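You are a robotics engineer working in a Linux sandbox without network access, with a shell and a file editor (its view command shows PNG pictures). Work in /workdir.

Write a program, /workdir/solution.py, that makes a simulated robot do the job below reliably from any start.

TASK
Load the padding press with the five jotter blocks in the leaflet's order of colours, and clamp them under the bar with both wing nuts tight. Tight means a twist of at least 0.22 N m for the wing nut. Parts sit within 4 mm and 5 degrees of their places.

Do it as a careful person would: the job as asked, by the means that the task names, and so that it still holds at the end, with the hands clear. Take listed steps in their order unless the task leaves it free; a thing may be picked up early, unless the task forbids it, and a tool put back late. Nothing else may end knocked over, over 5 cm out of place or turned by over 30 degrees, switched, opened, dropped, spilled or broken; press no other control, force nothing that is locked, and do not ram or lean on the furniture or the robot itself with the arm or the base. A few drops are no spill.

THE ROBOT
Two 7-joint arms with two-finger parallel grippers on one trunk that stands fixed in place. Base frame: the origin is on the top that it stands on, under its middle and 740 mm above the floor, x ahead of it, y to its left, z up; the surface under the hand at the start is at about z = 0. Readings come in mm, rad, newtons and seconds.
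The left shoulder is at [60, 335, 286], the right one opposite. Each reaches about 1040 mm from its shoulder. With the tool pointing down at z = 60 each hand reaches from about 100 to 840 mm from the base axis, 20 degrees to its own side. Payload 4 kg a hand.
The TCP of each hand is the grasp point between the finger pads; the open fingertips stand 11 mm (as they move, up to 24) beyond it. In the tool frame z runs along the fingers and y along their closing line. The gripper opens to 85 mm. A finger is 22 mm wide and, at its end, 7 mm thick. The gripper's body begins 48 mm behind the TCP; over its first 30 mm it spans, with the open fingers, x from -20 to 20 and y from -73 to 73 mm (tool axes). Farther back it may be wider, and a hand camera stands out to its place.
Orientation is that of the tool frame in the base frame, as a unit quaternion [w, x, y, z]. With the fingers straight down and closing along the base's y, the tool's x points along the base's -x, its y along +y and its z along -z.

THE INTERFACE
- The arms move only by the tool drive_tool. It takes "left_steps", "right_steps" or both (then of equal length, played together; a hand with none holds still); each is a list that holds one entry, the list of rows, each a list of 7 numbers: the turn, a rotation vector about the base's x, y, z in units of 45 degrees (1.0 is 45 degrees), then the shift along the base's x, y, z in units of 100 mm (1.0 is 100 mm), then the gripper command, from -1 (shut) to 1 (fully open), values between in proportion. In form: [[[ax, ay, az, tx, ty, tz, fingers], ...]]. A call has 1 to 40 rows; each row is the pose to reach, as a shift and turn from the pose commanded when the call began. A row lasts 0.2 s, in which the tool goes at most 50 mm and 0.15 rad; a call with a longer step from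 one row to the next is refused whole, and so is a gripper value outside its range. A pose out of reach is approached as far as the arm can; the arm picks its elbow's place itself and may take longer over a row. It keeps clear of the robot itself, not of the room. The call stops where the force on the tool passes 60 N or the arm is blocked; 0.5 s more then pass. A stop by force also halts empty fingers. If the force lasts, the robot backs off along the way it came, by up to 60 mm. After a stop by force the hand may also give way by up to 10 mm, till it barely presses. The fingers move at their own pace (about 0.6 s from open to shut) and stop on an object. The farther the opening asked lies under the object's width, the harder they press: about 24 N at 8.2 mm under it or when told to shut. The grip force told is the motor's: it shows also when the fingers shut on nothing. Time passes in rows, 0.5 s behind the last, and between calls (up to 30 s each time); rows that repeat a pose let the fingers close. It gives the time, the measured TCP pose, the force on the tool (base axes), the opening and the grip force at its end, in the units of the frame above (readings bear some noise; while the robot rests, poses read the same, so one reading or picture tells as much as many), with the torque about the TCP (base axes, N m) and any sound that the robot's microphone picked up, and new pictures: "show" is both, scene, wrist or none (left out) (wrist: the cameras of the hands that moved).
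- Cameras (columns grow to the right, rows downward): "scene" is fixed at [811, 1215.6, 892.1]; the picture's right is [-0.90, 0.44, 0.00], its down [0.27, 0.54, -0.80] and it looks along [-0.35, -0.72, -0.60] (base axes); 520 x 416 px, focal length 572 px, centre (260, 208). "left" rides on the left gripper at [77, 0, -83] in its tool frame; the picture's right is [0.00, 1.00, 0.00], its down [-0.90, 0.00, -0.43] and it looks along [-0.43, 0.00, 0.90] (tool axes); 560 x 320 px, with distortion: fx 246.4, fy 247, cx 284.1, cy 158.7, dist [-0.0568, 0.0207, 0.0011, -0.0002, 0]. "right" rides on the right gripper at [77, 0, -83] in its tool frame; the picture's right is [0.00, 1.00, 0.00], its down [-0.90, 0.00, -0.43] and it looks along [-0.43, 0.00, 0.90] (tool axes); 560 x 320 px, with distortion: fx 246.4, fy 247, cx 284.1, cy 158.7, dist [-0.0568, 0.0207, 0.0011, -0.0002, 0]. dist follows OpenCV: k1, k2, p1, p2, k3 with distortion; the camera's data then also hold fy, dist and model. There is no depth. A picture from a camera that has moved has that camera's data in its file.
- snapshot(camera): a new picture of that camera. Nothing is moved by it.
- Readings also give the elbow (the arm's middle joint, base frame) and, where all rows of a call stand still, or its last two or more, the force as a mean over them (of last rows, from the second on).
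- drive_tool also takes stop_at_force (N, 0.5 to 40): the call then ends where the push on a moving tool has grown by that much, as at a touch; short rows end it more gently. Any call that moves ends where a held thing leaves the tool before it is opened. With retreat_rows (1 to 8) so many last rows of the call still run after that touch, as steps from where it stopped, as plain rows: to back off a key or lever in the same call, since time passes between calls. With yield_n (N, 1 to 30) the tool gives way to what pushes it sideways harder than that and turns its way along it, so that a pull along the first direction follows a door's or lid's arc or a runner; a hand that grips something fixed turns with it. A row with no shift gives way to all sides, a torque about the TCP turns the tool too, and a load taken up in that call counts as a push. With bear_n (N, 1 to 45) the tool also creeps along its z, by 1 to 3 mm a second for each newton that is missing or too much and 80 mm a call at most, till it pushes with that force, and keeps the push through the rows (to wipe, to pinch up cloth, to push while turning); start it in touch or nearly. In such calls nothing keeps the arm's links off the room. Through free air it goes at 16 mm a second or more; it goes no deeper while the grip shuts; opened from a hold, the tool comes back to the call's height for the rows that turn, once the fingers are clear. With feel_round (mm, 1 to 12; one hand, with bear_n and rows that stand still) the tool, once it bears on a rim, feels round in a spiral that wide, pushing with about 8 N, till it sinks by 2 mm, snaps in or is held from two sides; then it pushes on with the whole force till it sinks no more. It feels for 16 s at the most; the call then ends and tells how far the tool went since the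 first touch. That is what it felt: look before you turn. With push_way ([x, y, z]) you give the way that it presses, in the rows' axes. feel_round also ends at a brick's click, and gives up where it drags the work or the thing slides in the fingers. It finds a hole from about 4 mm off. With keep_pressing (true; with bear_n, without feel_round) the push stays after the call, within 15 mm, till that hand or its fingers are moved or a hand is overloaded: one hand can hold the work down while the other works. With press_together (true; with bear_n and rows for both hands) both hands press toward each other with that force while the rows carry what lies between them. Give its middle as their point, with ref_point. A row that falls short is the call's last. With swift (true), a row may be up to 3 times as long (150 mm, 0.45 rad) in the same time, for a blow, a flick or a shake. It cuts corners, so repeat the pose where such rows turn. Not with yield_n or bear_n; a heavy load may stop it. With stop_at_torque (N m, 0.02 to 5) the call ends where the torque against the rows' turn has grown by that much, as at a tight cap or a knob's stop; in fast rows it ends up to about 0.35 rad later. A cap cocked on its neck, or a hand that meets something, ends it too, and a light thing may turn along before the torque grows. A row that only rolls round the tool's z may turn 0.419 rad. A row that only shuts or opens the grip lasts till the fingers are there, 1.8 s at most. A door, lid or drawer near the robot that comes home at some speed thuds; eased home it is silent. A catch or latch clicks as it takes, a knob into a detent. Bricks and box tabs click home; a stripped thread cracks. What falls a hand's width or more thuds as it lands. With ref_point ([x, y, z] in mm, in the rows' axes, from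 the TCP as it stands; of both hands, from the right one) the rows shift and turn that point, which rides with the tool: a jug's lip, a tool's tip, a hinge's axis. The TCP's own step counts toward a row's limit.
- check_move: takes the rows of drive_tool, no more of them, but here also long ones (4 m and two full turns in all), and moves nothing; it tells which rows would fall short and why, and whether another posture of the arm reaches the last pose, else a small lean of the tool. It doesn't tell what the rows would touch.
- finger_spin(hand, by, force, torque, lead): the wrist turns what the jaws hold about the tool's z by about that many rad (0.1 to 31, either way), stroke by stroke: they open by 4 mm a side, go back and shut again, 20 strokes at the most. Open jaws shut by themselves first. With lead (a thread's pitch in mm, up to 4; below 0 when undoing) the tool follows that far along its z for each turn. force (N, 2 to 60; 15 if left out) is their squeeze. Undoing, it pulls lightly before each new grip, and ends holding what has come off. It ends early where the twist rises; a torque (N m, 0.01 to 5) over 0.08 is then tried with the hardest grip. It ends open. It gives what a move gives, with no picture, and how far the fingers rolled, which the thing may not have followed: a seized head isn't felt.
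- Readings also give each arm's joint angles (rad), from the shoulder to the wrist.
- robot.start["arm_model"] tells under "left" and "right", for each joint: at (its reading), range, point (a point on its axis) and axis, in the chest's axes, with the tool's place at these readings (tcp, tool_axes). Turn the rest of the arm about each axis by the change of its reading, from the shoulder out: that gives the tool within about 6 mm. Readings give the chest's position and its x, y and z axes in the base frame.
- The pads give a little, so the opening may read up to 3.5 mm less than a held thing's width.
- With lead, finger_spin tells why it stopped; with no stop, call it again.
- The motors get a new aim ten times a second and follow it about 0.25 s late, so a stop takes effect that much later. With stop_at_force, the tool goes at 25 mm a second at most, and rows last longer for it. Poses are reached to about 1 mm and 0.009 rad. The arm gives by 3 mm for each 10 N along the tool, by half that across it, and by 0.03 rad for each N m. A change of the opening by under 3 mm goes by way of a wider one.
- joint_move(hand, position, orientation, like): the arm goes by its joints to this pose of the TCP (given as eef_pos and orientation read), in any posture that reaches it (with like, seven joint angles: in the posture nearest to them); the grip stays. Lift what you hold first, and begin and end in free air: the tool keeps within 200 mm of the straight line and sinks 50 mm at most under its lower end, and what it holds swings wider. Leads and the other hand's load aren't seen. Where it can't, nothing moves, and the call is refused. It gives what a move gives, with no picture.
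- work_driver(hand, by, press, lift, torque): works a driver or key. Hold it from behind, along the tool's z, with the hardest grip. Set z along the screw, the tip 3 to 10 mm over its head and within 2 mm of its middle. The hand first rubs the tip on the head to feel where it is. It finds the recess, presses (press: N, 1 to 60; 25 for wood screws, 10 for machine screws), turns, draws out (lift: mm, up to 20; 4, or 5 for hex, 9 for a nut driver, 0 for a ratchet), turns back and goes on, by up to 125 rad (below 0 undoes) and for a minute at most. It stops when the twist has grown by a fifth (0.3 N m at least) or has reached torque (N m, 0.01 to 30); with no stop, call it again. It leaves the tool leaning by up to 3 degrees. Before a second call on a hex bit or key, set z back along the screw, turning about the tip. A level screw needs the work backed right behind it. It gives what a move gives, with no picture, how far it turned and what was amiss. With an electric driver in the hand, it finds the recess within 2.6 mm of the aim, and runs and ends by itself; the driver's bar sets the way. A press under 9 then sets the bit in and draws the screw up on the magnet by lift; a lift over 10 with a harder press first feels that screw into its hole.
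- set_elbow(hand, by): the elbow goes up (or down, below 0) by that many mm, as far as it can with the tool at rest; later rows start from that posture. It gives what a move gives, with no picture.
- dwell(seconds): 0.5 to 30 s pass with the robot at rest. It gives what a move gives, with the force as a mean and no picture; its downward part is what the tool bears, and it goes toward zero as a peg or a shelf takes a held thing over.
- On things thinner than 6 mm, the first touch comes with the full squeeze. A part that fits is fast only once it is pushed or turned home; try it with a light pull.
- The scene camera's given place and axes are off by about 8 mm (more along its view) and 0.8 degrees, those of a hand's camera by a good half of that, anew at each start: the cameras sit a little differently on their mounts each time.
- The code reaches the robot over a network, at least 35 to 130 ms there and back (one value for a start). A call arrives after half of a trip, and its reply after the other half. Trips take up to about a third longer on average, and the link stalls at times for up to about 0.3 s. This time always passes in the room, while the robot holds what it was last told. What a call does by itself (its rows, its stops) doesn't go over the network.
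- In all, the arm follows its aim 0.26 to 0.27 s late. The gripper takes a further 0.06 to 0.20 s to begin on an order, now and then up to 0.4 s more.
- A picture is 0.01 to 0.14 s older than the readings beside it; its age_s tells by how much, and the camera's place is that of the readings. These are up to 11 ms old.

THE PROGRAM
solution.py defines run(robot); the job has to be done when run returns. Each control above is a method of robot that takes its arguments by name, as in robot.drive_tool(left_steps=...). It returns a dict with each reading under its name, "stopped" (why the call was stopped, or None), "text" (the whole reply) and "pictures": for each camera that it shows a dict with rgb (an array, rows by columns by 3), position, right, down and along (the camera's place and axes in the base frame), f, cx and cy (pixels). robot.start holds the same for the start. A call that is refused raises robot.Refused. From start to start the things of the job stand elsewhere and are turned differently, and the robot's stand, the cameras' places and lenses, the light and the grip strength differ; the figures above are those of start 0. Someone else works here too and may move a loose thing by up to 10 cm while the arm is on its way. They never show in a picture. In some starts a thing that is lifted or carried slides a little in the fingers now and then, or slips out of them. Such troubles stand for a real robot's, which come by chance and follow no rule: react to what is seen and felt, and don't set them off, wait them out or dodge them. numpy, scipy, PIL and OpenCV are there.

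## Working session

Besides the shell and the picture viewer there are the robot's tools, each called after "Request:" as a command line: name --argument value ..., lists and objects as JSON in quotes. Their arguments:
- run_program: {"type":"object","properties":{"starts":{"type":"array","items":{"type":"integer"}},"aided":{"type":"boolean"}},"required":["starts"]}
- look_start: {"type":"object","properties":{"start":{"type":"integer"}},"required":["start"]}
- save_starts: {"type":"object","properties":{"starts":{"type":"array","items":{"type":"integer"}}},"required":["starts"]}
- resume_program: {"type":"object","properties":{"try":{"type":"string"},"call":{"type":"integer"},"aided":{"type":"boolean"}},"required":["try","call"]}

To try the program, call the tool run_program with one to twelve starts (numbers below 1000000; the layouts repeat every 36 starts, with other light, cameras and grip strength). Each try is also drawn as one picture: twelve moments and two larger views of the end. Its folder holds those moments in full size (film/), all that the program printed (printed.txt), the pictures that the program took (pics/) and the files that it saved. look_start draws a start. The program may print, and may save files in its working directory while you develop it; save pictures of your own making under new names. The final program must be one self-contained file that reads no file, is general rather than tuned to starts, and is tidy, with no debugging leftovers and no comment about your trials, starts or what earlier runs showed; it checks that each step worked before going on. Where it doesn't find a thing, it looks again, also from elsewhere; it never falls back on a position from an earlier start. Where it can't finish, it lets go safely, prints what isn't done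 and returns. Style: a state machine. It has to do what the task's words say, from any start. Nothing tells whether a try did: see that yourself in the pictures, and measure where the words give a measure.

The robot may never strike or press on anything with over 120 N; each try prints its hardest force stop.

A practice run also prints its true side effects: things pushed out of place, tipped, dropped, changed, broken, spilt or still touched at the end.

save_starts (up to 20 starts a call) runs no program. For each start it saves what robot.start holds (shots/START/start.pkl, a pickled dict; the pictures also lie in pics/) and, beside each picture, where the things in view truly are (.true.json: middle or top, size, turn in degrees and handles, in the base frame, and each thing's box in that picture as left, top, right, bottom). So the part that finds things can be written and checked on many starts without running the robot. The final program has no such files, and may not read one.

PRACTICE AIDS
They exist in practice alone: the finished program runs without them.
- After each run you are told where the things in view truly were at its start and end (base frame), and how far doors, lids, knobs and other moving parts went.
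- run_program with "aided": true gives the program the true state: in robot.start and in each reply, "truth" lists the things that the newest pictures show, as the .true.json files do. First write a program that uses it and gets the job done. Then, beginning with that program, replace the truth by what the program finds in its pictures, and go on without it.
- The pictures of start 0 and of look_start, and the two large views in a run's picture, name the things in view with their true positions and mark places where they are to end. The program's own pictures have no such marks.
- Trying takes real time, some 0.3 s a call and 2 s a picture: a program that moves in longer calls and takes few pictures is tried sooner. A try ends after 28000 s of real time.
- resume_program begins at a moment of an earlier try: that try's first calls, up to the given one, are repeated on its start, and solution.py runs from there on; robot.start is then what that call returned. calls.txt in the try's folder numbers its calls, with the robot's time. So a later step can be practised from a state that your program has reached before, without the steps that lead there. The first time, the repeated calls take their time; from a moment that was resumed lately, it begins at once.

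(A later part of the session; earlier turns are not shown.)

```bash
cd /workdir; cat src/30_view.py src/35_fit.py src/42_slab.py src/44_nut.py src/46_stray.py
```

```text
# ---------------------------------------------------------------- pictures

# Hue range in degrees and least saturation, once the bench is balanced to grey.
COLOURS = {"blue": (190, 222, 0.27), "green": (88, 150, 0.2), "yellow": (44.5, 80, 0.2),
           "orange": (23, 44.5, 0.27), "pink": (280, 350, 0.16),
           "tan": (24.5, 44.5, 0.27), "brown": (5, 24, 0.27)}
# The hues of the leaflet's drawings, against its paper.
PRINTED_HUES = {"blue": 207, "green": 112, "yellow": 50, "orange": 23, "pink": 338}


class Camera:
    """A lens at a pose."""

    def __init__(self, lens, T):
        self.size = np.array(lens["rgb"].shape[1::-1])
        self.focal = np.array([lens["f"], lens.get("fy", lens["f"])], float)
        self.centre = np.array([lens["cx"], lens["cy"]], float)
        self.dist = np.array(lens.get("dist", np.zeros(5)), float)
        self.pose = T
        self.hidden = np.zeros(lens["rgb"].shape[:2], np.uint8)

    @property
    def eye(self):
        return self.pose[:3, 3]

    def project(self, points, camera=None):
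        """Pixels of points; those outside the lens's field land far off the picture."""
        camera = self.pose if camera is None else camera
        local = (np.asarray(points, float) - camera[:3, 3]) @ camera[:3, :3]
        depth = np.maximum(local[..., 2], 1e-3)
        x, y = np.clip(local[..., 0] / depth, -9, 9), np.clip(local[..., 1] / depth, -9, 9)
        r2 = np.minimum(x * x + y * y, 3.0)
        k1, k2, p1, p2, k3 = self.dist
        radial = 1 + r2 * (k1 + r2 * (k2 + r2 * k3))
        bent = np.stack([x * radial + 2 * p1 * x * y + p2 * (r2 + 2 * x * x),
                         y * radial + 2 * p2 * x * y + p1 * (r2 + 2 * y * y)], -1)
        return bent * self.focal + self.centre

    def rays(self, uv):
        K = np.array([[self.focal[0], 0, self.centre[0]], [0, self.focal[1], self.centre[1]], [0, 0, 1]])
        xy = cv2.undistortPoints(np.asarray(uv, float).reshape(-1, 1, 2), K, self.dist)[:, 0]
        return np.c_[xy, np.ones(len(xy))] @ self.pose[:3, :3].T

    def on_level(self, uv, z):
        """Where the pixels' rays meet a level plane."""
        rays = self.rays(uv)
        return self.eye + rays * ((z - self.eye[2]) / np.minimum(rays[:, 2], -1e-3))[:, None]

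    def hide(self, spheres):
        """Mark the pixels that some spheres cover."""
        ways = spheres[:, :3] - self.eye
        ahead = ways @ self.pose[:3, 2] > 1.2 * spheres[:, 3]
        ways, radii = ways[ahead], spheres[ahead, 3]
        a = unit(np.cross(ways, self.pose[:3, 0]))
        b = unit(np.cross(ways, a))
        ring = np.exp(1j * np.linspace(0, 2 * np.pi, 10, endpoint=False))[:, None]
        rims = (ways + self.eye)[:, None] + 1.1 * radii[:, None, None] * (ring.real * a[:, None] + ring.imag * b[:, None])
        for outline in self.project(rims):
            cv2.fillConvexPoly(self.hidden, outline.round().astype(np.int32), 1)

    def without(self, solids):
        """This camera with the pixels that some solids cover left out."""
        other = copy.copy(self)
        other.hidden = self.hidden.copy()
        for T, box in solids:
            points = apply(T, np.vstack([box.corners(), box.edges(12.0)[:, 0]]))
            points = points[unit(points - self.eye) @ self.pose[:3, 2] > 0.4]
            if len(points) > 2:
                cv2.fillConvexPoly(other.hidden, cv2.convexHull(self.project(points).round().astype(np.int32)), 1)
        return other

    def shows(self, uv, border=1):
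        """Which pixels are in the picture and not covered by the robot."""
        inside = ((uv > border) & (uv < self.size - 1 - border)).all(-1)
        at = np.where(inside[..., None], uv + 0.5, 0).astype(int)
        return inside & (self.hidden[at[..., 1], at[..., 0]] == 0)

    def sees(self, points, solids=(), border=1):
        """Which points are in the picture with nothing in front of them."""
        seen = self.shows(self.project(points), border)
        for T, box in solids:
            eye = apply(inverse(T), self.eye)
            seen &= box.entry(eye, apply(inverse(T), points) - eye) > 0.99
        return seen


def told_pose(picture):
    axes = np.array([picture["right"], picture["down"], picture["along"]], float).T
    return pose(picture["position"], Rotation.from_matrix(axes).as_rotvec())


def read(image, uv):
    """Interpolated values of an image at pixels."""
    at = np.asarray(uv, np.float32).reshape(-1, 2)
    rows = np.resize(at, (len(at) // 1000 + 1, 1000, 2))
    values = cv2.remap(image, rows, None, cv2.INTER_LINEAR, borderMode=cv2.BORDER_REPLICATE)
    return values.reshape((-1,) + image.shape[2:])[:len(at)].reshape(uv.shape[:-1] + image.shape[2:])


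class View(Camera):
    """A picture, with the bench balanced to a middle grey; error is how far off its rays may point."""

    def __init__(self, picture, T, error):
        super().__init__(picture, T)
        self.error = error
        rgb = np.asarray(picture["rgb"], np.float32)
        self.rgb = rgb * self.gains(rgb[::5, ::5].reshape(-1, 3))
        self.hsv = cv2.cvtColor(cv2.GaussianBlur(self.rgb, (0, 0), 0.7), cv2.COLOR_RGB2HSV)
        red, green, blue = cv2.split(self.rgb)
        self.tones = np.dstack([(red + green + blue) / 3, red - green, (red + green) / 2 - blue])
        self.patches = {}

    @staticmethod
    def gains(colours):
        low, high = colours.min(1), colours.max(1)
        greys = colours[(low > 50) & (high < 245) & (high - low < 0.22 * high)]
        if len(greys) < 50:
            return np.ones(3, np.float32)
        warmth = greys[:, 0] / greys[:, 1]
        bench = np.median(greys[np.abs(warmth - np.percentile(warmth, 30)) < 0.025], 0)
        return (128 / bench).astype(np.float32)

    def light(self):
        return cv2.GaussianBlur(np.log(self.tones[..., 0] + 20), (0, 0), 0.8)

    def grain(self):
        """The direction across edges, as cosine and sine of its double angle, faded where they are faint."""
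        gy, gx = np.gradient(self.light)
        return np.dstack([gx * gx - gy * gy, 2 * gx * gy]) / (gx * gx + gy * gy + 0.03 ** 2)[..., None]

    def mask(self, colour):
        low, high, saturation = COLOURS[colour]
        hue, sat, value = cv2.split(self.hsv)
        return (hue > low) & (hue < high) & (sat > saturation) & (value > 35)

    def patch(self, colour):
        """A colour's mask with soft edges."""
        if colour not in self.patches:
            self.patches[colour] = cv2.GaussianBlur(self.mask(colour).astype(np.float32), (0, 0), 0.8)
        return self.patches[colour]

    def blobs(self, colour, z, least_pixels=25):
        """Patches of a colour as rectangles on a level: pose, length, width, and whether cut off."""
        mask = cv2.morphologyEx((self.mask(colour) > self.hidden).astype(np.uint8), cv2.MORPH_OPEN, np.ones((3, 3)))
        for outline in cv2.findContours(mask, cv2.RETR_EXTERNAL, cv2.CHAIN_APPROX_NONE)[0]:
            if cv2.contourArea(outline) < least_pixels:
                continue
            uv = outline[:, 0].astype(float)
            (x, y), (a, b), angle = cv2.minAreaRect(self.on_level(uv, z)[:, :2].astype(np.float32))
            whole = self.shows(uv + 2 * unit(uv - uv.mean(0))).mean() > 0.97
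            yield flat(x, y, 0, np.radians(angle + 90 * (b > a))), max(a, b), min(a, b), not whole



# ---------------------------------------------------------------- fitting shapes to edges

ROUGH, FINE = (14, 14, 10, 7, 5), (3, 2, 2)


def edge_marks(view, T, box, reach, solids):
    """Where a picture shows a box's edges, within reach pixels of where they are expected.

    A long reach goes by the outline of the box's colour, a short one by any sharp step.
    Gives the edge points, the ways across them in the picture, the places along those, and weights.
    """
    points, along, first, second = box.edges(4.0).transpose(1, 0, 2)
    to_eye = unit(apply(inverse(T), view.eye) - points)
    a, b = (to_eye * first).sum(1), (to_eye * second).sum(1)
    rough = reach > max(FINE)
    if rough:
        keep = (a * b < 0) & (box.distance(points + second) > 0.5)
    else:
        keep = (np.maximum(a, b) > 0.05) & (points[:, 2] > box.low[2])
    keep &= view.sees(apply(T, points + 0.3 * (first + second)), solids, 3)
    points, along, outward = points[keep], along[keep], (first + second)[keep]
    uv = view.project(apply(T, points))
    tangent = view.project(apply(T, points + along)) - uv
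    weight, tangent = np.minimum(norm(tangent), 1.0), unit(tangent)
    across = tangent[:, ::-1] * (1, -1)
    across *= np.sign(((view.project(apply(T, points + outward)) - uv) * across).sum(1))[:, None]
    if not len(points):
        return points, across, weight, weight
    steps = np.linspace(-reach - 1, reach + 1, 45)
    strip = uv[:, None, None] + steps[:, None, None] * across[:, None, None] + [[-1.5], [0], [1.5]] * tangent[:, None, None]
    if rough:
        profile = read(view.patch(box.colour), strip).mean(2)
        strength = np.maximum(profile[:, :-4] - profile[:, 4:], 0) * 2 * view.shows(strip[:, 4:, 1])
    else:
        profile = read(view.tones, strip).mean(2)
        strength = norm(profile[:, :-8] - profile[:, 8:]) / 20
    steps = steps[(45 - strength.shape[1]) // 2:][:strength.shape[1]]
    peak = (strength * np.exp(-0.5 * (steps / reach) ** 2)).argmax(1)
    height = strength[np.arange(len(peak)), peak]
    crest = np.maximum(strength - height[:, None] / 2, 0) * (np.abs(steps - steps[peak, None]) < 1.3)
    place = (uv * across).sum(1) + crest @ steps / (crest.sum(1) + 1e-9)
    found = (height > 0.25) & (peak > 0) & (peak < len(steps) - 1)
    return points, across, place, weight * np.minimum(height, 1) * found + 1e-9


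def fit(views, boxes, T, spread, solids=(), reaches=ROUGH + FINE, mount_spread=np.zeros(6)):
    """Move a shape from pose T until its edges lie on those in the views.

    The spreads tell how far off the pose and the cameras' common mount may be, in their own axes.
    Gives the pose, the change of the mount, and the share and the number of edge points that agree.
    """
    spread, x = np.r_[spread, mount_spread], np.zeros(12)
    free, cameras = np.flatnonzero(spread), [view.pose for view in views]

    def poses(x):
        change = x * spread
        return T @ pose(change[:3], change[3:6]), pose(change[6:9], change[9:])

    def misses(x):
        thing, mount = poses(x)
        return np.concatenate([(view.project(apply(thing, points), camera @ mount) * across).sum(1) - place
                               for view, camera, (points, across, place, _) in zip(views, cameras, marks)])

    for reach in reaches:
        thing = poses(x)[0]
        hiding = list(solids) + [(thing, box) for box in boxes]
        marks = [[np.concatenate(part) for part in zip(*[edge_marks(view, thing, box, reach, hiding)
                                                         for box in boxes if box.colour])] for view in views]
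        trust, miss = np.concatenate([mark[3] for mark in marks]), misses(x)
        J = np.array([(misses(x + 1e-3 * np.eye(12)[k]) - miss) / 1e-3 for k in free]).T
        step = np.zeros(len(free))
        for scale in reach * np.geomspace(1, 0.25, 8):
            weight = trust / (scale ** 2 + (miss + J @ step) ** 2) / 4
            step = np.linalg.solve(J.T @ (J * weight[:, None]) + np.eye(len(free)), -J.T @ (weight * miss) - x[free])
        x[free] += step
        for view, camera in zip(views, cameras):
            view.pose = camera @ poses(x)[1]
    agree = (np.abs(misses(x)) < 1.0) & (trust > 0.05)
    return *poses(x), agree.sum() / max(len(agree), 1), agree.sum()


# ---------------------------------------------------------------- finding the loose parts

def shows_colour(view, T, box, unseen=0.0):
    """The share of a slab's top that has its colour in a view."""
    uv = view.project(apply(T, grid(*[np.linspace(6 - half, half - 6, 7) for half in box.half[:2]], [box.high[2]])))
    shown = view.shows(uv)
    return read(view.patch(box.colour), uv)[shown].mean() if shown.mean() > 0.25 + 0.5 * unseen else unseen


def find_slab(view, box, solids):
    """The pose of a block or the bar on the bench and how well it matches, or None and 0."""
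    view, (a, b), top = view.without(solids), box.half[:2], box.high[2]
    inside = grid(np.linspace(-a + 7, a - 7, 7), (-b + 6, 0, b - 6), [top])
    beside = grid(np.linspace(-a, a, 6), (-b - 14, b + 14), [top / 2])
    beyond = grid((-a - 14, a + 14), (-b + 8, 0, b - 8), [top / 2])
    layers = [(points, lambda view: view.patch(box.colour), weight)
              for points, weight in ((inside, 1), (beside, -0.8), (beyond, -0.8))]
    best = (None, 0.0)
    for seed, length, width, _ in view.blobs(box.colour, top, 40):
        if length < a or width < b * 0.7 or norm(seed[:2, 3]) > 1100:
            continue
        poses = grid(*[(-30, -15, 0, 15, 30)] * 2, np.radians(range(0, 180, 15))) + (*seed[:2, 3], 0)
        T, score = best_match([view], layers, poses, (12, 12, 0.2))
        if score > 0.45:
            T, _, share, count = fit([view], [box], T, (15, 15, 0, 0, 0, 0.2), solids, (7, 5) + FINE)
            whole = view.sees(apply(T, inside)).mean()
            if share > 0.5 and score * whole > best[1]:
                best = (T, score * whole)
    return best


def circle(radius, z, count):
    """Points of a level circle with its direction at each."""
    angles = (np.arange(count) + 0.5) / count * 2 * np.pi
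    out = np.c_[np.cos(angles), np.sin(angles), np.zeros(count)]
    return np.stack([radius * out + z * UP, np.cross(UP, out)], 1)


def wing_outline(faces, shares):
    """Points of the edges of a nut's wings, so far along each, with the edge's direction there."""
    found = []
    for side, face in grid((-1, 1), faces):
        corners = np.c_[side * WING[:, 0], np.full(len(WING), face * 1.75), WING[:, 1]]
        found += [(a + share * (b - a), unit(b - a)) for a, b, along in zip(corners, corners[1:], shares) for share in along]
    return np.array(found)


HUB_OUTLINE = np.vstack([circle(HUB_RADIUS, HUB_TOP, 24), circle(BORE_RADIUS, HUB_TOP, 16)])
WING_OUTLINE = np.vstack([wing_outline((-1, 1), [(0.3, 0.7), (0.15, 0.4, 0.6, 0.85), (0.5,), (0.3, 0.7)]),
                          [((x * side, y, 21.5), (0, 1, 0)) for x, side, y in grid(WING[1:3, 0], (-1, 1), (-0.7, 0.7))]])
UPRIGHT_OUTLINE = np.vstack([HUB_OUTLINE, WING_OUTLINE])
TOPPLED_OUTLINE = np.vstack([wing_outline([1], [(0.2, 0.5, 0.8), (0.3, 0.7), (0.3, 0.7), (0.2, 0.5, 0.8), (0.3, 0.7)]),
                             circle(HUB_RADIUS, 0, 14), circle(BORE_RADIUS, 0, 12), circle(HUB_RADIUS, HUB_TOP, 16)[1:7]])


def outline_match(view, outline, poses):
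    """How well the picture's edges run along an outline, for each pose: 1 at best, 0 by chance."""
    turned = outline[None] @ poses[:, None, :3, :3].transpose(0, 1, 3, 2)
    points = turned[:, :, 0] + poses[:, None, :3, 3]
    uv = view.project(points)
    x, y = np.moveaxis(unit(view.project(points + turned[:, :, 1]) - uv), -1, 0)
    grain = read(view.grain, uv)
    return ((grain[..., 0] * (y * y - x * x) - grain[..., 1] * 2 * x * y) * view.shows(uv)).mean(1)


def nudged(T, steps):
    """Poses near T; a step is a shift along x, y, z and a turn about z, in T's axes."""
    poses = np.tile(np.eye(4), (len(steps), 1, 1))
    poses[:, :3, 3], poses[:, :3, :3] = steps[:, :3], spins(UP, steps[:, 3])
    return T @ poses


def fit_nut(views, T, shift=(2, 2, 0), turn=np.pi / 2):
    """The pose of a nut within some shift and turn of T, and how well its hub and wings match."""
    def best(outline, T, limits, count):
        poses = nudged(T, grid(*[np.linspace(-limit, limit, count if limit else 1) for limit in limits]))
        scores = np.mean([outline_match(view, outline, poses) for view in views], 0)
        return poses[scores.argmax()], scores.max()

    shift = np.array(shift, float)
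    T, _ = best(HUB_OUTLINE, T, (*shift, 0), int(shift.max() * 2.5) + 1)
    T, wings = best(WING_OUTLINE, T, (0, 0, 0, turn), 73)
    T, _ = best(UPRIGHT_OUTLINE, T, (*0.6 * (shift > 0), min(turn, 0.04)), 7)
    return T, *[np.mean([outline_match(view, outline, T[None])[0] for view in views]) for outline in (HUB_OUTLINE, WING_OUTLINE)]


def pits(view):
    """The pixels of dark spots in grey surroundings, such as a nut's bore."""
    dark = (view.light == ndimage.minimum_filter(view.light, 3)) & (view.light < ndimage.uniform_filter(view.light, 11) - 0.02)
    uv = np.argwhere(dark & (ndimage.uniform_filter(view.hsv[..., 1], 11) < 0.45))[:, ::-1].astype(float)
    return np.vstack([uv[view.shows(uv)], view.centre])


def likeliest(view, outline, bores, attitudes, count):
    """The best few poses, apart from each other, that put a nut's bore near one of some points."""
    near = (bores[:, None] + grid((-1.6, 0, 1.6), (-1.6, 0, 1.6), [0])).reshape(-1, 3)
    poses = (nudged(np.eye(4), np.c_[near, np.zeros(len(near))])[:, None] @ attitudes).reshape(-1, 4, 4)
    scores = np.concatenate([outline_match(view, outline[::2], some) for some in np.array_split(poses, len(poses) // 9000 + 1)])
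    found = []
    for k in np.argsort(-scores)[:20 * count]:
        if scores[k] > 0.15 and all(norm(poses[k, :3, 3] - T[:3, 3]) > 12 for T in found):
            found.append(poses[k])
    return found[:count]


def find_nuts(view, solids, reach=520.0):
    """Poses of what may be upright nuts on the bench, each with how well it matches; the best first."""
    view = view.without(solids)
    bores = view.on_level(pits(view), HUB_TOP)
    guesses = likeliest(view, HUB_OUTLINE, bores[norm(bores - view.eye) < reach], flat(0, 0, -HUB_TOP)[None], 6)
    return sorted((fit_nut([view], T) for T in guesses), key=lambda nut: -nut[1] - nut[2])


# ---------------------------------------------------------------- finding a part that may lie anyhow

LOOKS_LIKE = {"orange": ("tan", "brown"), "brown": ("tan", "brown", "orange"), "yellow": ("tan",)}


def depths(solids, eye, ways):
    """How far along each way the bench and each solid is met."""
    return np.array([box.entry(apply(inverse(T), eye), ways @ T[:3, :3]) for T, box in [(np.eye(4), LEVEL)] + solids])


def jostled(poses, box, shift, rng):
    """Poses of a box that are moved and turned at random, by about as much as a shift."""
    size = shift * rng.uniform(0.2, 1.3, (len(poses), 1))
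    turns = Rotation.from_rotvec(size * rng.normal(0, 1.3 / box.half[0], (len(poses), 3))).as_matrix()
    change = np.tile(np.eye(4), (len(poses), 1, 1))
    change[:, :3, :3], change[:, :3, 3] = turns, size * rng.normal(0, 1, (len(poses), 3)) + box.middle - turns @ box.middle
    return poses @ change


def climb(score, poses, box, shifts, rng, kept):
    """Breed ever better poses from the best few, with ever smaller shifts; gives the last ones, the best first."""
    for shift in shifts:
        best = poses[np.argsort(-score(poses))[:kept]]
        poses = np.vstack([best, jostled(np.repeat(best, 12, 0), box, shift, rng)])
    return poses[np.argsort(-score(poses))]


class Patch:
    """Where a view shows a slab's colour, and how much of it the known solids leave unexplained."""

    def __init__(self, view, box, solids):
        self.view, self.box = view, box
        shape = view.hidden[::2, ::2].shape
        uv = 2 * np.argwhere(np.ones(shape))[:, ::-1] + 0.5
        met = depths(solids, view.eye, unit(view.rays(uv)))
        alike = np.array([False] + [other.colour in LOOKS_LIKE.get(box.colour, ()) for _, other in solids])
        depth, known = (cv2.resize(values.reshape(shape).astype(np.float32), view.hidden.shape[::-1])
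                        for values in (np.minimum(met.min(0), 2000), alike[met.argmin(0)]))
        self.depth, known = ndimage.minimum_filter(depth, 3), ndimage.maximum_filter(known, 5) > 0
        shown = (view.hidden == 0) & (self.depth < 700)
        self.strange = ndimage.binary_opening(view.mask(box.colour) & shown & ~known, np.ones((5, 5)))
        evidence = np.where(view.mask(box.colour), np.where(known, 0.3, 1.0), -1.2) * shown
        self.evidence = cv2.GaussianBlur(evidence.astype(np.float32), (0, 0), 1.5)
        self.points = box.middle + box.half * grid(np.linspace(-0.92, 0.92, 7), (-0.85, -0.3, 0.3, 0.85), (-0.6, 0.8))

    def guesses(self, count, rng):
        """Poses that lie behind unexplained pixels."""
        uv = np.argwhere(self.strange)[:, ::-1]
        if len(uv) < 150:
            return np.zeros((0, 4, 4))
        spots = self.view.on_level(rng.choice(uv, count), rng.uniform(-30, 125, count).clip(8))
        poses = nudged(np.eye(4), np.c_[spots - self.box.middle, rng.uniform(0, np.pi, count)])
        return jostled(poses, self.box, 12, rng)

    def match(self, poses):
        """How much of the colour the slab would cover, less what it would cover of other colours."""
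        points = self.points @ poses[:, :3, :3].transpose(0, 2, 1) + poses[:, None, :3, 3]
        uv, ways = self.view.project(points), points - self.view.eye
        shown = self.view.shows(uv) & (norm(ways) < read(self.depth, uv) + 6)
        way = ways.mean(1)
        area = np.abs(np.einsum("nij,ni->nj", poses[:, :3, :3], unit(way))) @ (self.box.half[2] / self.box.half)
        return (read(self.evidence, uv) * shown).mean(1) * area * np.minimum(280 / norm(way), 1.5) ** 2


def locate_slab(views, box, solids, rng):
    """A slab's pose in any attitude and whether the views leave no doubt of it; or None and False."""
    patches = [Patch(view, box, solids) for view in views]
    top = np.array([edge[:2] for edge in box.edges(11.0) if edge[0, 2] == box.high[2]])
    hull = np.vstack([box.corners(), box.edges(25.0)[:, 0]])

    def colour(poses):
        points = hull @ poses[:, :3, :3].transpose(0, 2, 1) + poses[:, None, :3, 3]
        lowest = points[..., 2].min(1)
        return sum(patch.match(poses) for patch in patches) - np.maximum(np.abs(lowest - 60) - 63, 0) / 20

    def colour_and_edges(poses):
        return colour(poses) + sum(outline_match(view, top, poses) for view in views)

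    found = []
    for _ in range(4):
        poses = np.vstack([patch.guesses(700, rng) for patch in patches])
        if not len(poses):
            return None, False
        poses = climb(colour, poses, box, (16, 13, 10, 8, 6, 4), rng, 40)
        T = climb(colour_and_edges, face_up(poses, box), box, (4, 4, 3, 2, 1.5, 1), rng, 30)[0]
        T, _, share, count = fit(views, [box], T, (6, 6, 6, 0.1, 0.1, 0.1), solids, FINE)
        found.append((colour_and_edges(T[None])[0], T, share, count))
    _, T, share, count = max(found, key=first)
    matches = np.sort([patch.match(T[None])[0] for patch in patches])
    note('located', rel(np.eye(4), T), '%.2f' % share, count, matches, np.array([f[0] for f in found]))  # dbg
    return T if matches[-1] > 0.12 else None, (matches > 0.12).sum() > 1 and share > 0.7 and count > 60


def face_up(poses, box):
    """A slab's poses, with whichever face is uppermost taken as its top."""
    return np.where(poses[:, 2, 2, None, None] < 0, poses @ pose(2 * box.middle, (np.pi, 0, 0)), poses)


def locate_nut(views, solids, rng):
    """A nut's pose, upright or toppled on any level, and whether the views leave no doubt of it; or None and False."""
    view, uv = views[-1], pits(views[-1])
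    rests = []
    for level in {0.0} | {round(apply(T, box.high)[2]) for T, box in solids if box.colour}:
        spots = view.on_level(uv, level + 12)
        ground = 300 - depths(solids, spots * (1, 1, 0) + 300 * UP, -UP).min(0)
        rests.append(spots[(np.abs(ground - level) < 2) & (norm(spots - view.eye) < 400) & view.sees(spots, solids)])
    bores, turns = np.vstack(rests), nudged(np.eye(4), grid([0], [0], [-12], np.radians(np.arange(0, 360, 7.5))))
    upright = [fit_nut([view], T)[0] for T in likeliest(view, HUB_OUTLINE, bores, turns[:1], 4)]
    toppled = likeliest(view, TOPPLED_OUTLINE, bores, turns @ TOPPLED, 6)
    found = [(0.0, None, 0)]
    for outline, guesses, usual in ((UPRIGHT_OUTLINE, upright, 0.62), (TOPPLED_OUTLINE, toppled, 0.55)):
        for T in guesses:
            middle = apply(T, [NUT.middle])
            near = [each for each in views if each.sees(middle, solids, 12)[0] and norm(middle[0] - each.eye) < 420] or [view]

            def score(poses):
                return np.mean([outline_match(each, outline, poses) for each in near], 0) / usual - 0.03 * np.abs(poses[:, 2, 3] - T[2, 3])

            T = climb(score, jostled(np.repeat(T[None], 150, 0), NUT, 1.5, rng), NUT, (1.2, 0.8, 0.5, 0.3), rng, 8)[0]
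            found.append((score(T[None])[0], T, len(near)))
    merit, T, count = max(found, key=lambda nut: nut[0] + 0.1 * (nut[2] > 1))
    note('located', T is not None and rel(np.eye(4), T), '%.2f' % merit, count, np.sort([f[0] for f in found])[-3:])  # dbg
    return T if merit > 0.6 else None, merit > 0.7 and count > 1
```

```bash
cd /workdir; cat src/22_body.py src/50_arm.py; cat exp/debug.py; cat tools/lib.py; cat tools/t_stray.py; cat tools/build.sh
```

```text
# ---------------------------------------------------------------- the robot's shape and the room

def beads(start, end, radius, count):
    """A row of spheres (x, y, z, radius)."""
    return np.c_[np.linspace(start, end, count), np.full(count, radius)]


MAST = np.vstack([[(0, 0, 25, 56), (0, 0, 70, 45), (-115, 0, 870, 90)],
                  beads((-80, 0, 110), (60, 0, 110), 33, 6), beads((0, 0, 130), (-155, 0, 770), 24, 22)])
# Spheres along an arm: the joint point that each follows, its share of the way to the next, its radius.
LINKS = np.array([(1, .3, 52), (1, .65, 50), (2, 0, 50), (2, .35, 50), (2, .7, 52), (3, 0, 62),
                  (3, .35, 50), (3, .65, 46), (4, 0, 44), (4, .5, 44), (5, 0, 52), (5, .35, 46), (5, .7, 44)])


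def fingertip(opening):
    """How far the fingertips stand beyond the TCP."""
    return 24.0 - 13.0 * (opening / 85.0) ** 2.4


def hand_spheres(opening):
    """The gripper and its cameras, in the tool frame."""
    y, z = opening / 2, fingertip(opening)
    finger = np.array([(-6, y + 3, z - 5, 5.5), (6, y + 3, z - 5, 5.5), (-4, y + 5, z - 16, 8),
                       (4, y + 5, z - 16, 8), (0, y + 11, z - 33, 14), (0, y + 10, z - 54, 20),
                       (0, 32 + y / 2, -66, 21), (0, 18, -70, 24), (80, 8, -94, 25), (48, 22, -165, 27)])
    body = [(0, 0, -105, 42), (0, 0, -145, 42), (52, 0, -122, 20)]
    return np.vstack([finger, finger * (1, -1, 1, 1), body])


def placed(T, spheres):
    return np.c_[apply(T, spheres[:, :3]), spheres[:, 3]]


def arm_spheres(chain, Q, hand):
    """The moving part of an arm for rows of joint angles."""
    points, _, R = chain.forward(Q)
    first = LINKS[:, 0].astype(int)
    links = points[:, first] + LINKS[:, 1, None] * (points[:, first + 1] - points[:, first])
    centres = np.concatenate([links, hand[:, :3] @ R.transpose(0, 2, 1) + points[:, 7:]], 1)
    radii = np.broadcast_to(np.r_[LINKS[:, 2], hand[:, 3]], centres.shape[:2])
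    return np.dstack([centres, radii])


def pedestal(chain):
    return np.vstack([beads(chain.shoulder * (1, 1, 0.1), chain.shoulder * (1, 1, 0.85), 52, 6), [*chain.shoulder, 62]])


def gaps(a, b):
    """The least gap between two sets of spheres, for each leading index."""
    squares = ((a[..., :3] ** 2).sum(-1)[..., None] + (b[..., :3] ** 2).sum(-1)[..., None, :]
               - 2 * a[..., :3] @ np.swapaxes(b[..., :3], -1, -2))
    return (np.sqrt(np.maximum(squares, 0)) - a[..., 3, None] - b[..., None, :, 3]).min((-1, -2))


def box_gaps(spheres, solids):
    """The least gap between spheres and solids (pose, box), for each leading index."""
    least = np.full(spheres.shape[:-2], np.inf)
    for T, box in solids:
        local = (spheres[..., :3] - T[:3, 3]) @ T[:3, :3]
        least = np.minimum(least, (box.distance(local) - spheres[..., 3]).min(-1))
    return least


def between(way, step):
    """Postures along a way, at most a step apart."""
    return np.vstack([np.linspace(a, b, int(np.abs(b - a).max() / step) + 2) for a, b in zip(way, way[1:])])


class Space:
    """The room that one arm has, and ways through it."""

    def __init__(self, chain, hand, robot_parts, room, things):
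        self.chain, self.hand, self.robot_parts, self.room, self.things = chain, hand, robot_parts, room, things
        self.pedestal = pedestal(chain)

    def gaps(self, Q):
        """For rows of joint angles, the least gap to the robot and the room, and that to the things."""
        spheres = arm_spheres(self.chain, Q, self.hand)
        wrist_on = spheres[:, len(LINKS) - 3:]
        wide = [gaps(wrist_on, self.pedestal), gaps(wrist_on, spheres[:, :4]),
                gaps(spheres, self.robot_parts), box_gaps(spheres, self.room)]
        return np.minimum.reduce(wide), box_gaps(spheres, self.things)

    def clearance(self, Q):
        wide, close = self.gaps(Q)
        return np.minimum(wide, close - 8)

    def route(self, start, goal, rng):
        """Postures to pass from start to goal, with a wide berth if there is such a way; or None."""
        ends = np.array([start, goal])
        at_ends = self.clearance(ends) - 2
        upright = min(0.75, -self.chain.forward(ends)[2][:, 2, 2].max() - 0.05)
        for margin, samples in ((22, 120), (10, 500)):
            def free_part(a, b):
                Q = between([a, b], 0.035)
                needed = np.minimum((at_ends + margin * norm(Q[:, None] - ends)).min(1), margin)
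                free = (self.clearance(Q) >= needed) & (-self.chain.forward(Q)[2][:, 2, 2] >= upright)
                return Q if free.all() else Q[:free.argmin()], free.all()

            way = grow_trees(start, goal, free_part, itertools.islice(self.samples(ends, rng), samples))
            if way:
                return shortened(way, free_part)[1:]
        return None

    def samples(self, ends, rng):
        """Postures with the tool downward: above the two ends and folded at first, then ever farther afield."""
        tools = [self.chain.tool_at(q) for q in ends]
        for rise, near in itertools.product((70, 160), (0, 1)):
            yield self.chain.settle(ends[near], shifted(tools[near], rise * UP))[0][0]
        for lean, near in itertools.product((-0.2, -0.55), (0, 1)):
            yield self.chain.folded(ends[near, 0], lean, ends[near, 6])
        for attempt in range(3000):
            if attempt % 5 == 4:
                yield self.chain.folded(*rng.uniform((-3, -0.7, -3), (3, 0.1, 3)))
            spread, near = min(attempt / 80, 1.0), attempt // 2 % 2
            position = tools[near][:3, 3] + (tools[1 - near] - tools[near])[:3, 3] * rng.uniform(0, spread)
            position += rng.normal(0, 40 + 170 * spread, 3) * (1, 1, 0) + UP * rng.uniform(0, 100 + 250 * spread)
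            yaw = yaw_of(tools[near]) + np.pi + rng.normal(0, 0.4 + 1.6 * spread)
            Q, _ = self.chain.postures(pointing_down(position, yaw, rng.normal(0, 0.2)), rng.normal(0, 0.5, 2))
            if len(Q):
                yield Q[norm(Q - ends[near]).argmin()]


def grow_trees(start, goal, free_part, samples):
    """Grow ways from both ends toward the samples till they meet."""
    def extend(tree, target):
        way = min(tree, key=lambda way: norm((way[-1] - target) * (2, 2, 1, 1.5, 0.7, 0.7, 0.4)))
        Q, whole = free_part(way[-1], target)
        if whole or len(Q) > 4:
            tree.append(way + [target if whole else Q[-3]])
        return whole

    trees = [[[start]], [[goal]]]
    for count, sample in enumerate(itertools.chain([start], samples), 1):
        extend(trees[count % 2], sample)
        if extend(trees[1 - count % 2], trees[count % 2][-1][-1]):
            return trees[0][-1] + trees[1][-1][-2::-1]
    return None


def shortened(way, free_part):
    """The way without the postures that can be cut across."""
    kept, k = [way[0]], 0
    while k < len(way) - 1:
        k = next((j for j in range(len(way) - 1, k + 1, -1) if free_part(way[k], way[j])[1]), k + 1)
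        kept.append(way[k])
    return kept


# ---------------------------------------------------------------- moving an arm

class Setback(Exception):
    """A step did not work; the state machine takes stock and tries again."""


# Tool poses that an arm can pass one after another, its postures there, and how awkward that is.
Reach = collections.namedtuple("Reach", "cost arm path postures")


class Arm:
    """One arm with its gripper and camera."""

    def __init__(self, cell, name):
        self.cell, self.name = cell, name
        start = cell.robot.start
        self.chain = Chain(start["arm_model"][name], np.array(start["chest position"], float))
        self.lens = start["pictures"][name]
        self.mount = inverse(self.tool) @ told_pose(self.lens)
        self.opening = 85.0
        self.press = None    # the press's pose as this arm's calibrated camera has it
        self.held = None     # the part in the fingers
        self.hold = None     # its pose in the tool frame

    def reading(self, key):
        return np.array(self.cell.readings[f"{self.name}_{key}"], float)

    @property
    def other(self):
        return next(arm for arm in self.cell.arms if arm is not self)

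    @property
    def tool(self):
        turn = Rotation.from_quat(np.roll(self.reading("orientation"), -1)).as_rotvec()
        return pose(self.reading("eef_pos"), turn)

    @property
    def joints(self):
        return self.reading("joint angles")

    @property
    def width(self):
        return float(self.reading("grip_width"))

    def hand(self):
        load = placed(self.hold, self.held.box.spheres()) if self.held else np.zeros((0, 4))
        return np.vstack([hand_spheres(self.width), load])

    def spheres(self):
        return np.vstack([pedestal(self.chain), arm_spheres(self.chain, self.joints, hand_spheres(self.width))[0]])

    def space(self, hand=None, without=None, other_aside=True):
        """This arm's room, as it is once the other arm has made way or as it is now."""
        other = self.other.chain
        column = np.vstack([pedestal(other), beads(other.shoulder, other.shoulder + 420 * UP, 62, 7)])
        parts = np.vstack([MAST, column if other_aside else self.other.spheres()])
        things = self.cell.things(without) + [(np.eye(4), LEVEL)]
        return Space(self.chain, self.hand() if hand is None else hand, parts, self.cell.room(), things)

    def reach(self, path, space, least=0.5, wide_least=7.0):
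        """The best way to work along tool poses that end in free air, or None."""
        hands = np.array([placed(T, space.hand) for T in path])
        if box_gaps(hands, space.things).min() < least or gaps(hands, space.robot_parts).min() < wide_least:
            return None
        Q, swing = self.chain.postures(path[0])
        good, room, slack, postures = True, np.inf, np.inf, []
        for T in path if len(Q) else ():
            Q, settled = self.chain.settle(Q, T, 3)
            wide, close = space.gaps(Q)
            good = good & settled & (wide >= wide_least) & (close >= least)
            room, slack = np.minimum(room, wide), np.minimum(slack, self.chain.slack(Q))
            postures.append(Q)
        if not len(Q) or not good.any():
            return None
        cost = (1.5 * swing ** 2 + 0.5 * (Q[:, 1] * self.chain.signs[1] < -0.7) + np.maximum(40 - room, 0) / 20
                + 4 * np.maximum(0.25 - slack, 0) + 0.12 * norm(Q - self.joints))
        best = np.where(good, cost, np.inf).argmin()
        return Reach(cost[best], self, path, np.array(postures)[:, best])

    def command(self, control, **arguments):
        """Run a control that moves this arm; tells whether it ran to its end."""
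        reply = self.cell.call(control, **arguments)
        if self.held and self.width < self.held.width - 7:
            part, self.held = self.held, None
            self.cell.lose(part, self.tool[:3, 3])
            raise Setback(f"the {part.name} slipped out of the fingers")
        return not reply["stopped"]

    def play(self, steps, **options):
        """Play steps, each a turn and a shift from the present pose."""
        rows = [[*(4 / np.pi * np.asarray(turn)), *(np.asarray(shift) / 100), self.opening / 42.5 - 1] for turn, shift in steps]
        return self.command("drive_tool", **{f"{self.name}_steps": [np.array(rows).tolist()]}, **options)

    def drive(self, *legs, **options):
        """Go along straight legs, each a pose and a speed."""
        steps, start, last = [], self.tool, self.tool
        for T, speed in legs:
            turn, shift = turn_between(last, T), T[:3, 3] - last[:3, 3]
            count = int(max(norm(shift) / (0.2 * speed), norm(turn) / 0.1)) + 1
            for share in np.arange(1, count + 1) / count:
                steps.append((turn_between(start, pose(turn=share * turn) @ last), last[:3, 3] + share * shift - start[:3, 3]))
            last = T
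        return self.play(steps, **options)

    def move(self, T, speed=100, within=3.0):
        """Go straight to a pose in free air."""
        for _ in range(3):
            if not self.drive((T, speed)):
                raise Setback(f"the {self.name} hand was stopped on its way")
            distance, angle = apart(self.tool, T)
            if distance < within and angle < within / 80:
                return
        if distance > 3 or angle > 0.04:
            raise Setback(f"the {self.name} hand falls short of its aim")

    def lower(self, *legs, force=3.0):
        """Go down along legs till something is touched; a stop with nothing borne is passed over."""
        idle = self.reading("ft_force")
        for _ in range(3):
            legs = [leg for leg in legs[:-1] if leg[0][2, 3] < self.tool[2, 3]] + [legs[-1]]
            if self.drive(*legs, stop_at_force=force) or norm(self.reading("ft_force") - idle) > 0.6 * force:
                return

    def roll(self, angle, sink=0.0, step=0.25, **options):
        """Turn clockwise, as seen from above, and sink along with it."""
        shares = np.linspace(0, 1, int(abs(angle) / step) + 2)[1:]
        return self.play([(-share * angle * UP, -share * sink * UP) for share in shares], **options)

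    def grip(self, opening):
        self.opening = float(np.clip(opening, 0, 85))
        self.play([(np.zeros(3), np.zeros(3))])

    def let_go(self, opening):
        self.held = None
        self.grip(opening)

    def travel(self, reach):
        """Go by a planned way to the free end of a reach, with the other arm out of the way."""
        goal, rng = reach.postures[-1], self.cell.rng
        way = self.space().route(self.joints, goal, rng)
        if way and self.claim(np.vstack([between([self.joints] + way, 0.2), reach.postures])):
            way = self.space(other_aside=False).route(self.joints, goal, rng)
        if not way:
            raise Setback(f"the {self.name} arm finds no way")
        self.cell.busy = self
        self.follow(way, reach.path[-1])

    def claim(self, postures):
        """Have the other arm keep clear of some postures; tells whether it had to move."""
        needed = arm_spheres(self.chain, postures, self.hand()).reshape(-1, 4)
        in_the_way = gaps(needed, arm_spheres(self.other.chain, self.other.joints, self.other.hand())[0, 2:]) < 35
        if in_the_way:
            self.other.make_way(needed)
        return in_the_way

    def make_way(self, needed):
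        """Fold the arm and turn it away from some spheres, and from the press."""
        roll = np.clip(self.joints[6], -2.8, 2.8)
        Q = np.array([self.chain.folded(turn, lean, roll) for turn in np.radians(range(-165, 166, 15)) for lean in (0.1, -0.2, -0.55)])
        space, spheres = self.space(other_aside=False), arm_spheres(self.chain, Q, self.hand())[:, 2:]
        above_press = beads(self.cell.press[:3, 3], self.cell.press[:3, 3] + 600 * UP, 130, 6)
        merit = (np.minimum(gaps(spheres, needed), 120) + 0.25 * np.minimum(gaps(spheres, above_press), 200)
                 - 8 * norm(Q - self.joints))
        clear = (space.clearance(Q) > 25) & (self.chain.slack(Q) > 0.08)
        for k in [k for k in np.argsort(-merit) if clear[k]][:6]:
            way = space.route(self.joints, Q[k], self.cell.rng)
            if way:
                return self.follow(way, self.chain.tool_at(Q[k]))
        raise Setback(f"the {self.name} arm cannot make way")

    def follow(self, way, T):
        """Pass some postures in joint moves short enough to stay near the planned way."""
        for start, end in zip([self.joints] + way, way):
            count = int(np.abs(end - start)[:6].max() / 1.0) + 1
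            for k, q in enumerate(np.linspace(start, end, count + 1)[1:], 1):
                target = T if end is way[-1] and k == count else self.chain.tool_at(q)
                quaternion = np.roll(Rotation.from_matrix(target[:3, :3]).as_quat(), 1)
                if not self.command("joint_move", hand=self.name, position=target[:3, 3].tolist(),
                                    orientation=quaternion.tolist(), like=q.tolist()):
                    raise Setback(f"the {self.name} arm was stopped on its way")

    def camera_at(self, T):
        """The camera as it would be with the tool at T."""
        camera = Camera(self.lens, T @ self.mount)
        camera.hide(np.vstack([placed(T, hand_spheres(self.width)), MAST, pedestal(self.chain), pedestal(self.other.chain)]))
        return camera

    def aimed_at(self, point, distance, yaw, lean):
        """The tool pose that shows a point at a distance, a little above the picture's middle."""
        T = pointing_down((0, 0, 0), yaw, lean)
        camera = T @ self.mount
        return shifted(T, point - distance * camera[:3, :3] @ unit(np.array([0, -0.13, 1])) - camera[:3, 3])

    def look(self):
        picture = self.cell.picture(self.name)
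        return self.cell.view_of(picture, self.tool @ self.mount, 0.02 if self.press is None else 0.008)


import time, pickle, io, os, traceback
np.set_printoptions(suppress=True, precision=2, linewidth=170)
LOG = None; COUNT = [0]; SHOTS = []; RESUME = None
def note(*a):
    global LOG
    LOG = LOG or open('log.txt', 'w'); print(*a, file=LOG, flush=True)
def rel(A, B):
    D = inverse(A) @ B; return '[%.1f %.1f %.1f | %.1f %.1f %.1f]' % (*D[:3, 3], *np.degrees(turn_between(np.eye(4), D)))
class _P(pickle.Pickler):
    def persistent_id(s, o):
        if isinstance(o, type) and globals().get(o.__name__) is o and o.__module__ == Job.__module__: return o.__name__
        if o is s.robot: return 'robot'
class _U(pickle.Unpickler):
    def persistent_load(s, k): return s.robot if k == 'robot' else globals()[k]
def checkpoint(job, state):
    note('== %s  call %d  t %.0f' % (state.__name__, COUNT[0], job.cell.readings['time']), job.part.name if job.part else '')
    if state.__name__ in ('take_stock', 'plan_fetch'): return
    r = job.cell.readings; job.cell.readings = {k: v for k, v in r.items() if k != 'pictures'}
    with open('state_%d.pkl' % COUNT[0], 'wb') as f:
        p = _P(f); p.robot = job.cell.robot; p.dump((job, state.__name__))
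    job.cell.readings = r
def load_state(f, robot=None):
    u = _U(open(f, 'rb')); u.robot = robot; return u.load()
_call, _picture, _view_of = Cell.call, Cell.picture, Cell.view_of
def call(self, name, **kw):
    COUNT[0] += 1; r = _call(self, name, **kw)
    h = kw.get('hand') or ('left' if 'left_steps' in kw else 'right')
    extra = ' '.join(l for l in r.get('text', '').split('\n') if not l.startswith(('left_', 'right_', 'time', 'chest', 'stopped')) and 'joints allow' not in l)
    note('  #%d %.1f' % (COUNT[0], r['time']), name[:5], h[0], np.array(r[h + '_eef_pos']), 'F', np.array(r[h + '_ft_force']), 'M', np.array(r[h + '_moment']), 'w', r[h + '_grip_width'],
         ('off %.2f' % np.abs(np.array(r[h + '_joint angles']) - kw['like']).max()) if 'like' in kw else '', (r['stopped'] or '').split('; the commanded')[0][:200], extra.strip()[:300])
    return r
def picture(self, camera):
    COUNT[0] += 1; return _picture(self, camera)
def view_of(self, picture, T=None, error=0.025):
    v = _view_of(self, picture, T, error); note('  #%d picture %d' % (COUNT[0], len(SHOTS)))
    SHOTS.append(dict(picture={k: (cv2.imencode('.png', x)[1] if k == 'rgb' else x) for k, x in picture.items()}, pose=v.pose, error=error, call=COUNT[0], spheres=np.vstack([MAST] + [a.spheres() for a in self.arms]),
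                      tools=[a.tool for a in self.arms], holds=[a.hold if a.held else None for a in self.arms]))
    return v
Cell.call, Cell.picture, Cell.view_of = call, picture, view_of
def run(robot):
    t0 = time.process_time()
    try:
        if RESUME:
            job, state = load_state(RESUME, robot); job.cell.readings = robot.start; COUNT[0] = int(RESUME.split('_')[-1][:-4])
        else:
            job, state = Job(robot), 'take_stock'
        job.run(getattr(job, state))
    except Exception:
        print(traceback.format_exc()[-900:])
    finally:
        pickle.dump(SHOTS, open('shots.pkl', 'wb')); print('cpu %.0f calls %d' % (time.process_time() - t0, COUNT[0]))
import sys,glob,pickle,json,time; sys.path.insert(0,'/workdir/tools')
from common import start,truth
exec(''.join(open(f).read() for f in sorted(glob.glob('/workdir/src/*.py'))))
np.set_printoptions(suppress=True,precision=2,linewidth=170)
def save(name,im): cv2.imwrite('/workdir/view/'+name+'.png',np.clip(im,0,255).astype(np.uint8)[...,::-1])
def tile(ims,cols):
    H=max(i.shape[0] for i in ims);W=max(i.shape[1] for i in ims)
    ims=[cv2.copyMakeBorder(np.clip(i,0,255).astype(np.uint8),0,H-i.shape[0],0,W-i.shape[1],cv2.BORDER_CONSTANT) for i in ims]
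    while len(ims)%cols: ims.append(np.zeros_like(ims[0]))
    return np.vstack([np.hstack(ims[r:r+cols]) for r in range(0,len(ims),cols)])
def rundir(run): return glob.glob(f'/workdir/runs/{run}')[0]
_S={}
def shots(run):
    if run not in _S: _S[run]=pickle.load(open(rundir(run)+'/shots.pkl','rb'))
    return _S[run]
def shot(run,k):
    s=shots(run)[k]; p=dict(s['picture']); p['rgb']=cv2.imdecode(p['rgb'],cv2.IMREAD_UNCHANGED)
    v=View(p,s['pose'],s['error']); v.hide(s['spheres']); v.pic=p; v.tools=s['tools']; v.holds=s['holds']; v.call=s['call']; return v
class _U(pickle.Unpickler):
    def persistent_load(s,k): return None if k=='robot' else globals()[k]
def state(run,call):
    fs=sorted(int(f.split('_')[-1][:-4]) for f in glob.glob(rundir(run)+'/state_*.pkl')); n=max(f for f in fs if f<=call)
    return _U(open(rundir(run)+f'/state_{n}.pkl','rb')).load()
def note(*a): print(*a)
def rel(A,B):
    D=inverse(A)@B; return '[%.1f %.1f %.1f | %.1f %.1f %.1f]'%(*D[:3,3],*np.degrees(turn_between(np.eye(4),D)))
def overlay(v,things,z=3,crop=True):
    im=cv2.resize(np.clip(v.rgb,0,255).astype(np.uint8),None,fx=z,fy=z,interpolation=cv2.INTER_CUBIC); al=[]
    for T,b in things:
        P=edge_marks(v,T,b,2,things)[0]; uv=(v.project(apply(T,P))+.5)*z-.5; al+=list(uv)
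        for u in uv: cv2.circle(im,tuple((u*16).round().astype(int)),14,(255,0,0),-1,cv2.LINE_AA,4)
    if not crop or not al: return im
    uv=np.array(al); lo=np.maximum(uv.min(0)-25,0).astype(int); hi=(uv.max(0)+25).astype(int)
    return im[lo[1]:hi[1],lo[0]:hi[0]]
def things(i):
    out={}
    for cam in ('scene','left','right'):
        for t in json.load(open(f'/workdir/shots/{i%36}/pics/000_{cam}.true.json'))['things']: out[tuple(t['centre'])]=t
    return list(out.values())
def all_things(run):
    return things(int(run.split('start')[1]))
PR=json.load(open('/workdir/tools/press_rough.json'))
def press_of(i): x,y,w=PR[str(i%36)]; return flat(x,y,0,np.radians(w))
def start_views(i):
    s=start(i); vs=[View(p,told_pose(p),.025 if c=='scene' else .02) for c,p in s['pictures'].items()]
    chains={h:Chain(s['arm_model'][h],np.array(s['chest position'])) for h in HANDS}
    sp=np.vstack([MAST]+[np.vstack([pedestal(chains[h]),arm_spheres(chains[h],np.array(s[h+'_joint angles']),hand_spheres(85))[0]]) for h in HANDS])
    for v in vs: v.hide(sp)
    return vs
def true_leaflet(i):
    l=[flat(*t['centre'][:2],0,np.radians(t['yaw']))@flat(0,-92) for t in things(i) if t['name']=='leaflet']
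    return l[0] if l else None
def rectified(v,L,s=1.2):
    u,w=np.meshgrid(np.arange(-250,250,1/s),np.arange(320,-20,-1/s)); uv=v.project(apply(L,on_sheet(np.c_[u.ravel(),w.ravel()])))
    im=read(v.rgb,uv); im[~v.shows(uv)]*=.4; return im.reshape(u.shape+(3,))
import sys; sys.path.insert(0,'/workdir/tools')
from closest import *
def case(run,P,after,n=8,before=1e9):
    _,ks=closest(run,P,after,n,before=before); job,_=state(run,after+3); c=job.cell; part=job.part
    solids=c.things(part); rng=np.random.default_rng(0); print(run,part.name,P,ks)
    for a,b in zip(ks,ks[1:]+ks[:1]):
        V=[shot(run,k).without(c.easel()) for k in (a,b)]; t=time.process_time(); print('  base %3.0f'%norm(V[0].eye-V[1].eye),end=' ')
        T,sure=locate_slab(V,part.box,solids,rng) if isinstance(part,Slab) else locate_nut(V,solids,rng)
        print('       ->',T is not None and apply(T,part.box.middle).round(1),T is not None and round(np.degrees(tilt_of(T))),sure,'%.1fs'%(time.process_time()-t))
if __name__=='__main__':
    case('018_start5',(294,202,74),114,5); case('018_start9',(205,-203,74),182,5); case('018_start21',(323,-226,8),262,12)
#!/bin/bash
# usage: build.sh [experiment file]
cd /workdir; cat src/*.py $1 > solution.py; python3 -m py_compile solution.py && wc -l solution.py
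```

```bash
cd /workdir; for d in runs/017_* runs/018_*; do grep -B1 -H "slipped out" $d/log.txt | grep -v '^--' | sed 's/log.txt//; s#runs/##' | cut -c1-230 | awk '{printf "%s", $0; if (NR%2==0) print ""; else printf " || "}' | sed -E 's/F \[[^]]*\] M \[[^]]*\]//; s/\|\| [0-9a-z_]*\/:SETBACK the/||/; s/slipped out of the fingers//' | cut -c1-220; done
```

```text
017_start3/-  #205 397.0 drive l [ 182.5 -345.9  135.6]  w 0.0  stopped in row 7 (left hand): the held thing left the tool  || wing nut 
017_start3/-  #339 685.6 joint r [ 377.  -119.2  155.9]  w 0.0 off 0.42 stopped (right hand): the held thing left the tool heard: thud || wing nut 
018_start10/-  #147 267.2 joint l [302.6 441.1 187. ]  w 0.0 off 0.10 stopped (left hand): the held thing left the tool heard: thud || pink block 
018_start10/-  #207 381.0 joint l [314.   89.7 193.8]  w 0.0 off 0.96 stopped (left hand): the held thing left the tool heard: thud || wing nut 
018_start11/-  #70 170.8 drive r [105.  118.1 118.6]  w 0.0  stopped in row 7 (right hand): the held thing left the tool  || green block 
018_start11/-  #84 198.7 drive r [108.4 110.6 101.9]  w 0.0  stopped in row 7 (right hand): the held thing left the tool  || green block 
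018_start11/-  #100 226.1 joint r [ 99.7 114.9 292.7]  w 0.0 off 0.01 stopped (right hand): the held thing left the tool heard: thud || green block 
018_start11/-  #147 319.3 drive l [325.7 565.3 132.2]  w 0.0  stopped in row 7 (left hand): the held thing left the tool  || yellow block 
018_start21/-  #71 192.5 joint l [  98.  -197.6  130.9]  w 0.1 off 0.92 stopped (left hand): the held thing left the tool  || green block 
018_start21/-  #85 220.1 joint l [  65.1 -146.3  118.6]  w 0.2 off 1.55 stopped (left hand): the held thing left the tool heard: thud || green block 
018_start21/-  #142 321.3 joint l [281.6 -57.8 255.1]  w 0.0 off 0.55 stopped (left hand): the held thing left the tool heard: thud || orange block 
018_start21/-  #261 545.4 joint r [ 320.4 -193.8  170.9]  w 0.0 off 1.61 stopped (right hand): the held thing left the tool heard: thud || wing nut 
018_start24/-  #279 557.3 joint r [385.8  30.8 162.8]  w 0.1 off 0.02  heard: thud || wing nut 
018_start25/-  #156 323.8 drive l [527.7 285.8 132. ]  w 0.0  stopped in row 7 (left hand): the held thing left the tool  || pink block 
018_start25/-  #171 347.9 drive l [528.4 286.  131.7]  w 0.0  stopped in row 7 (left hand): the held thing left the tool  || pink block 
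018_start5/-  #114 241.2 joint l [299.2 194.5 242.3]  w 0.0 off 0.12 stopped (left hand): the held thing left the tool  || orange block 
018_start6/-  #200 420.2 joint r [283.6  -4.2 181.8]  w 44.0 off 0.02  heard: thud || pink block 
018_start6/-  #391 858.6 joint r [-365.9   58.1  283.5]  w 0.1 off 0.57 stopped (right hand): the held thing left the tool heard: thud || wing nut 
018_start9/-  #136 348.1 joint l [ 131.8 -183.9  153.7]  w 0.0 off 0.18 stopped (left hand): the held thing left the tool heard: thud || yellow block 
018_start9/-  #181 432.1 drive l [ 226.4 -199.2  106. ]  w 18.3  stopped in row 14 (left hand): the force on the tool changed by as much as was asked  || orange block 
```

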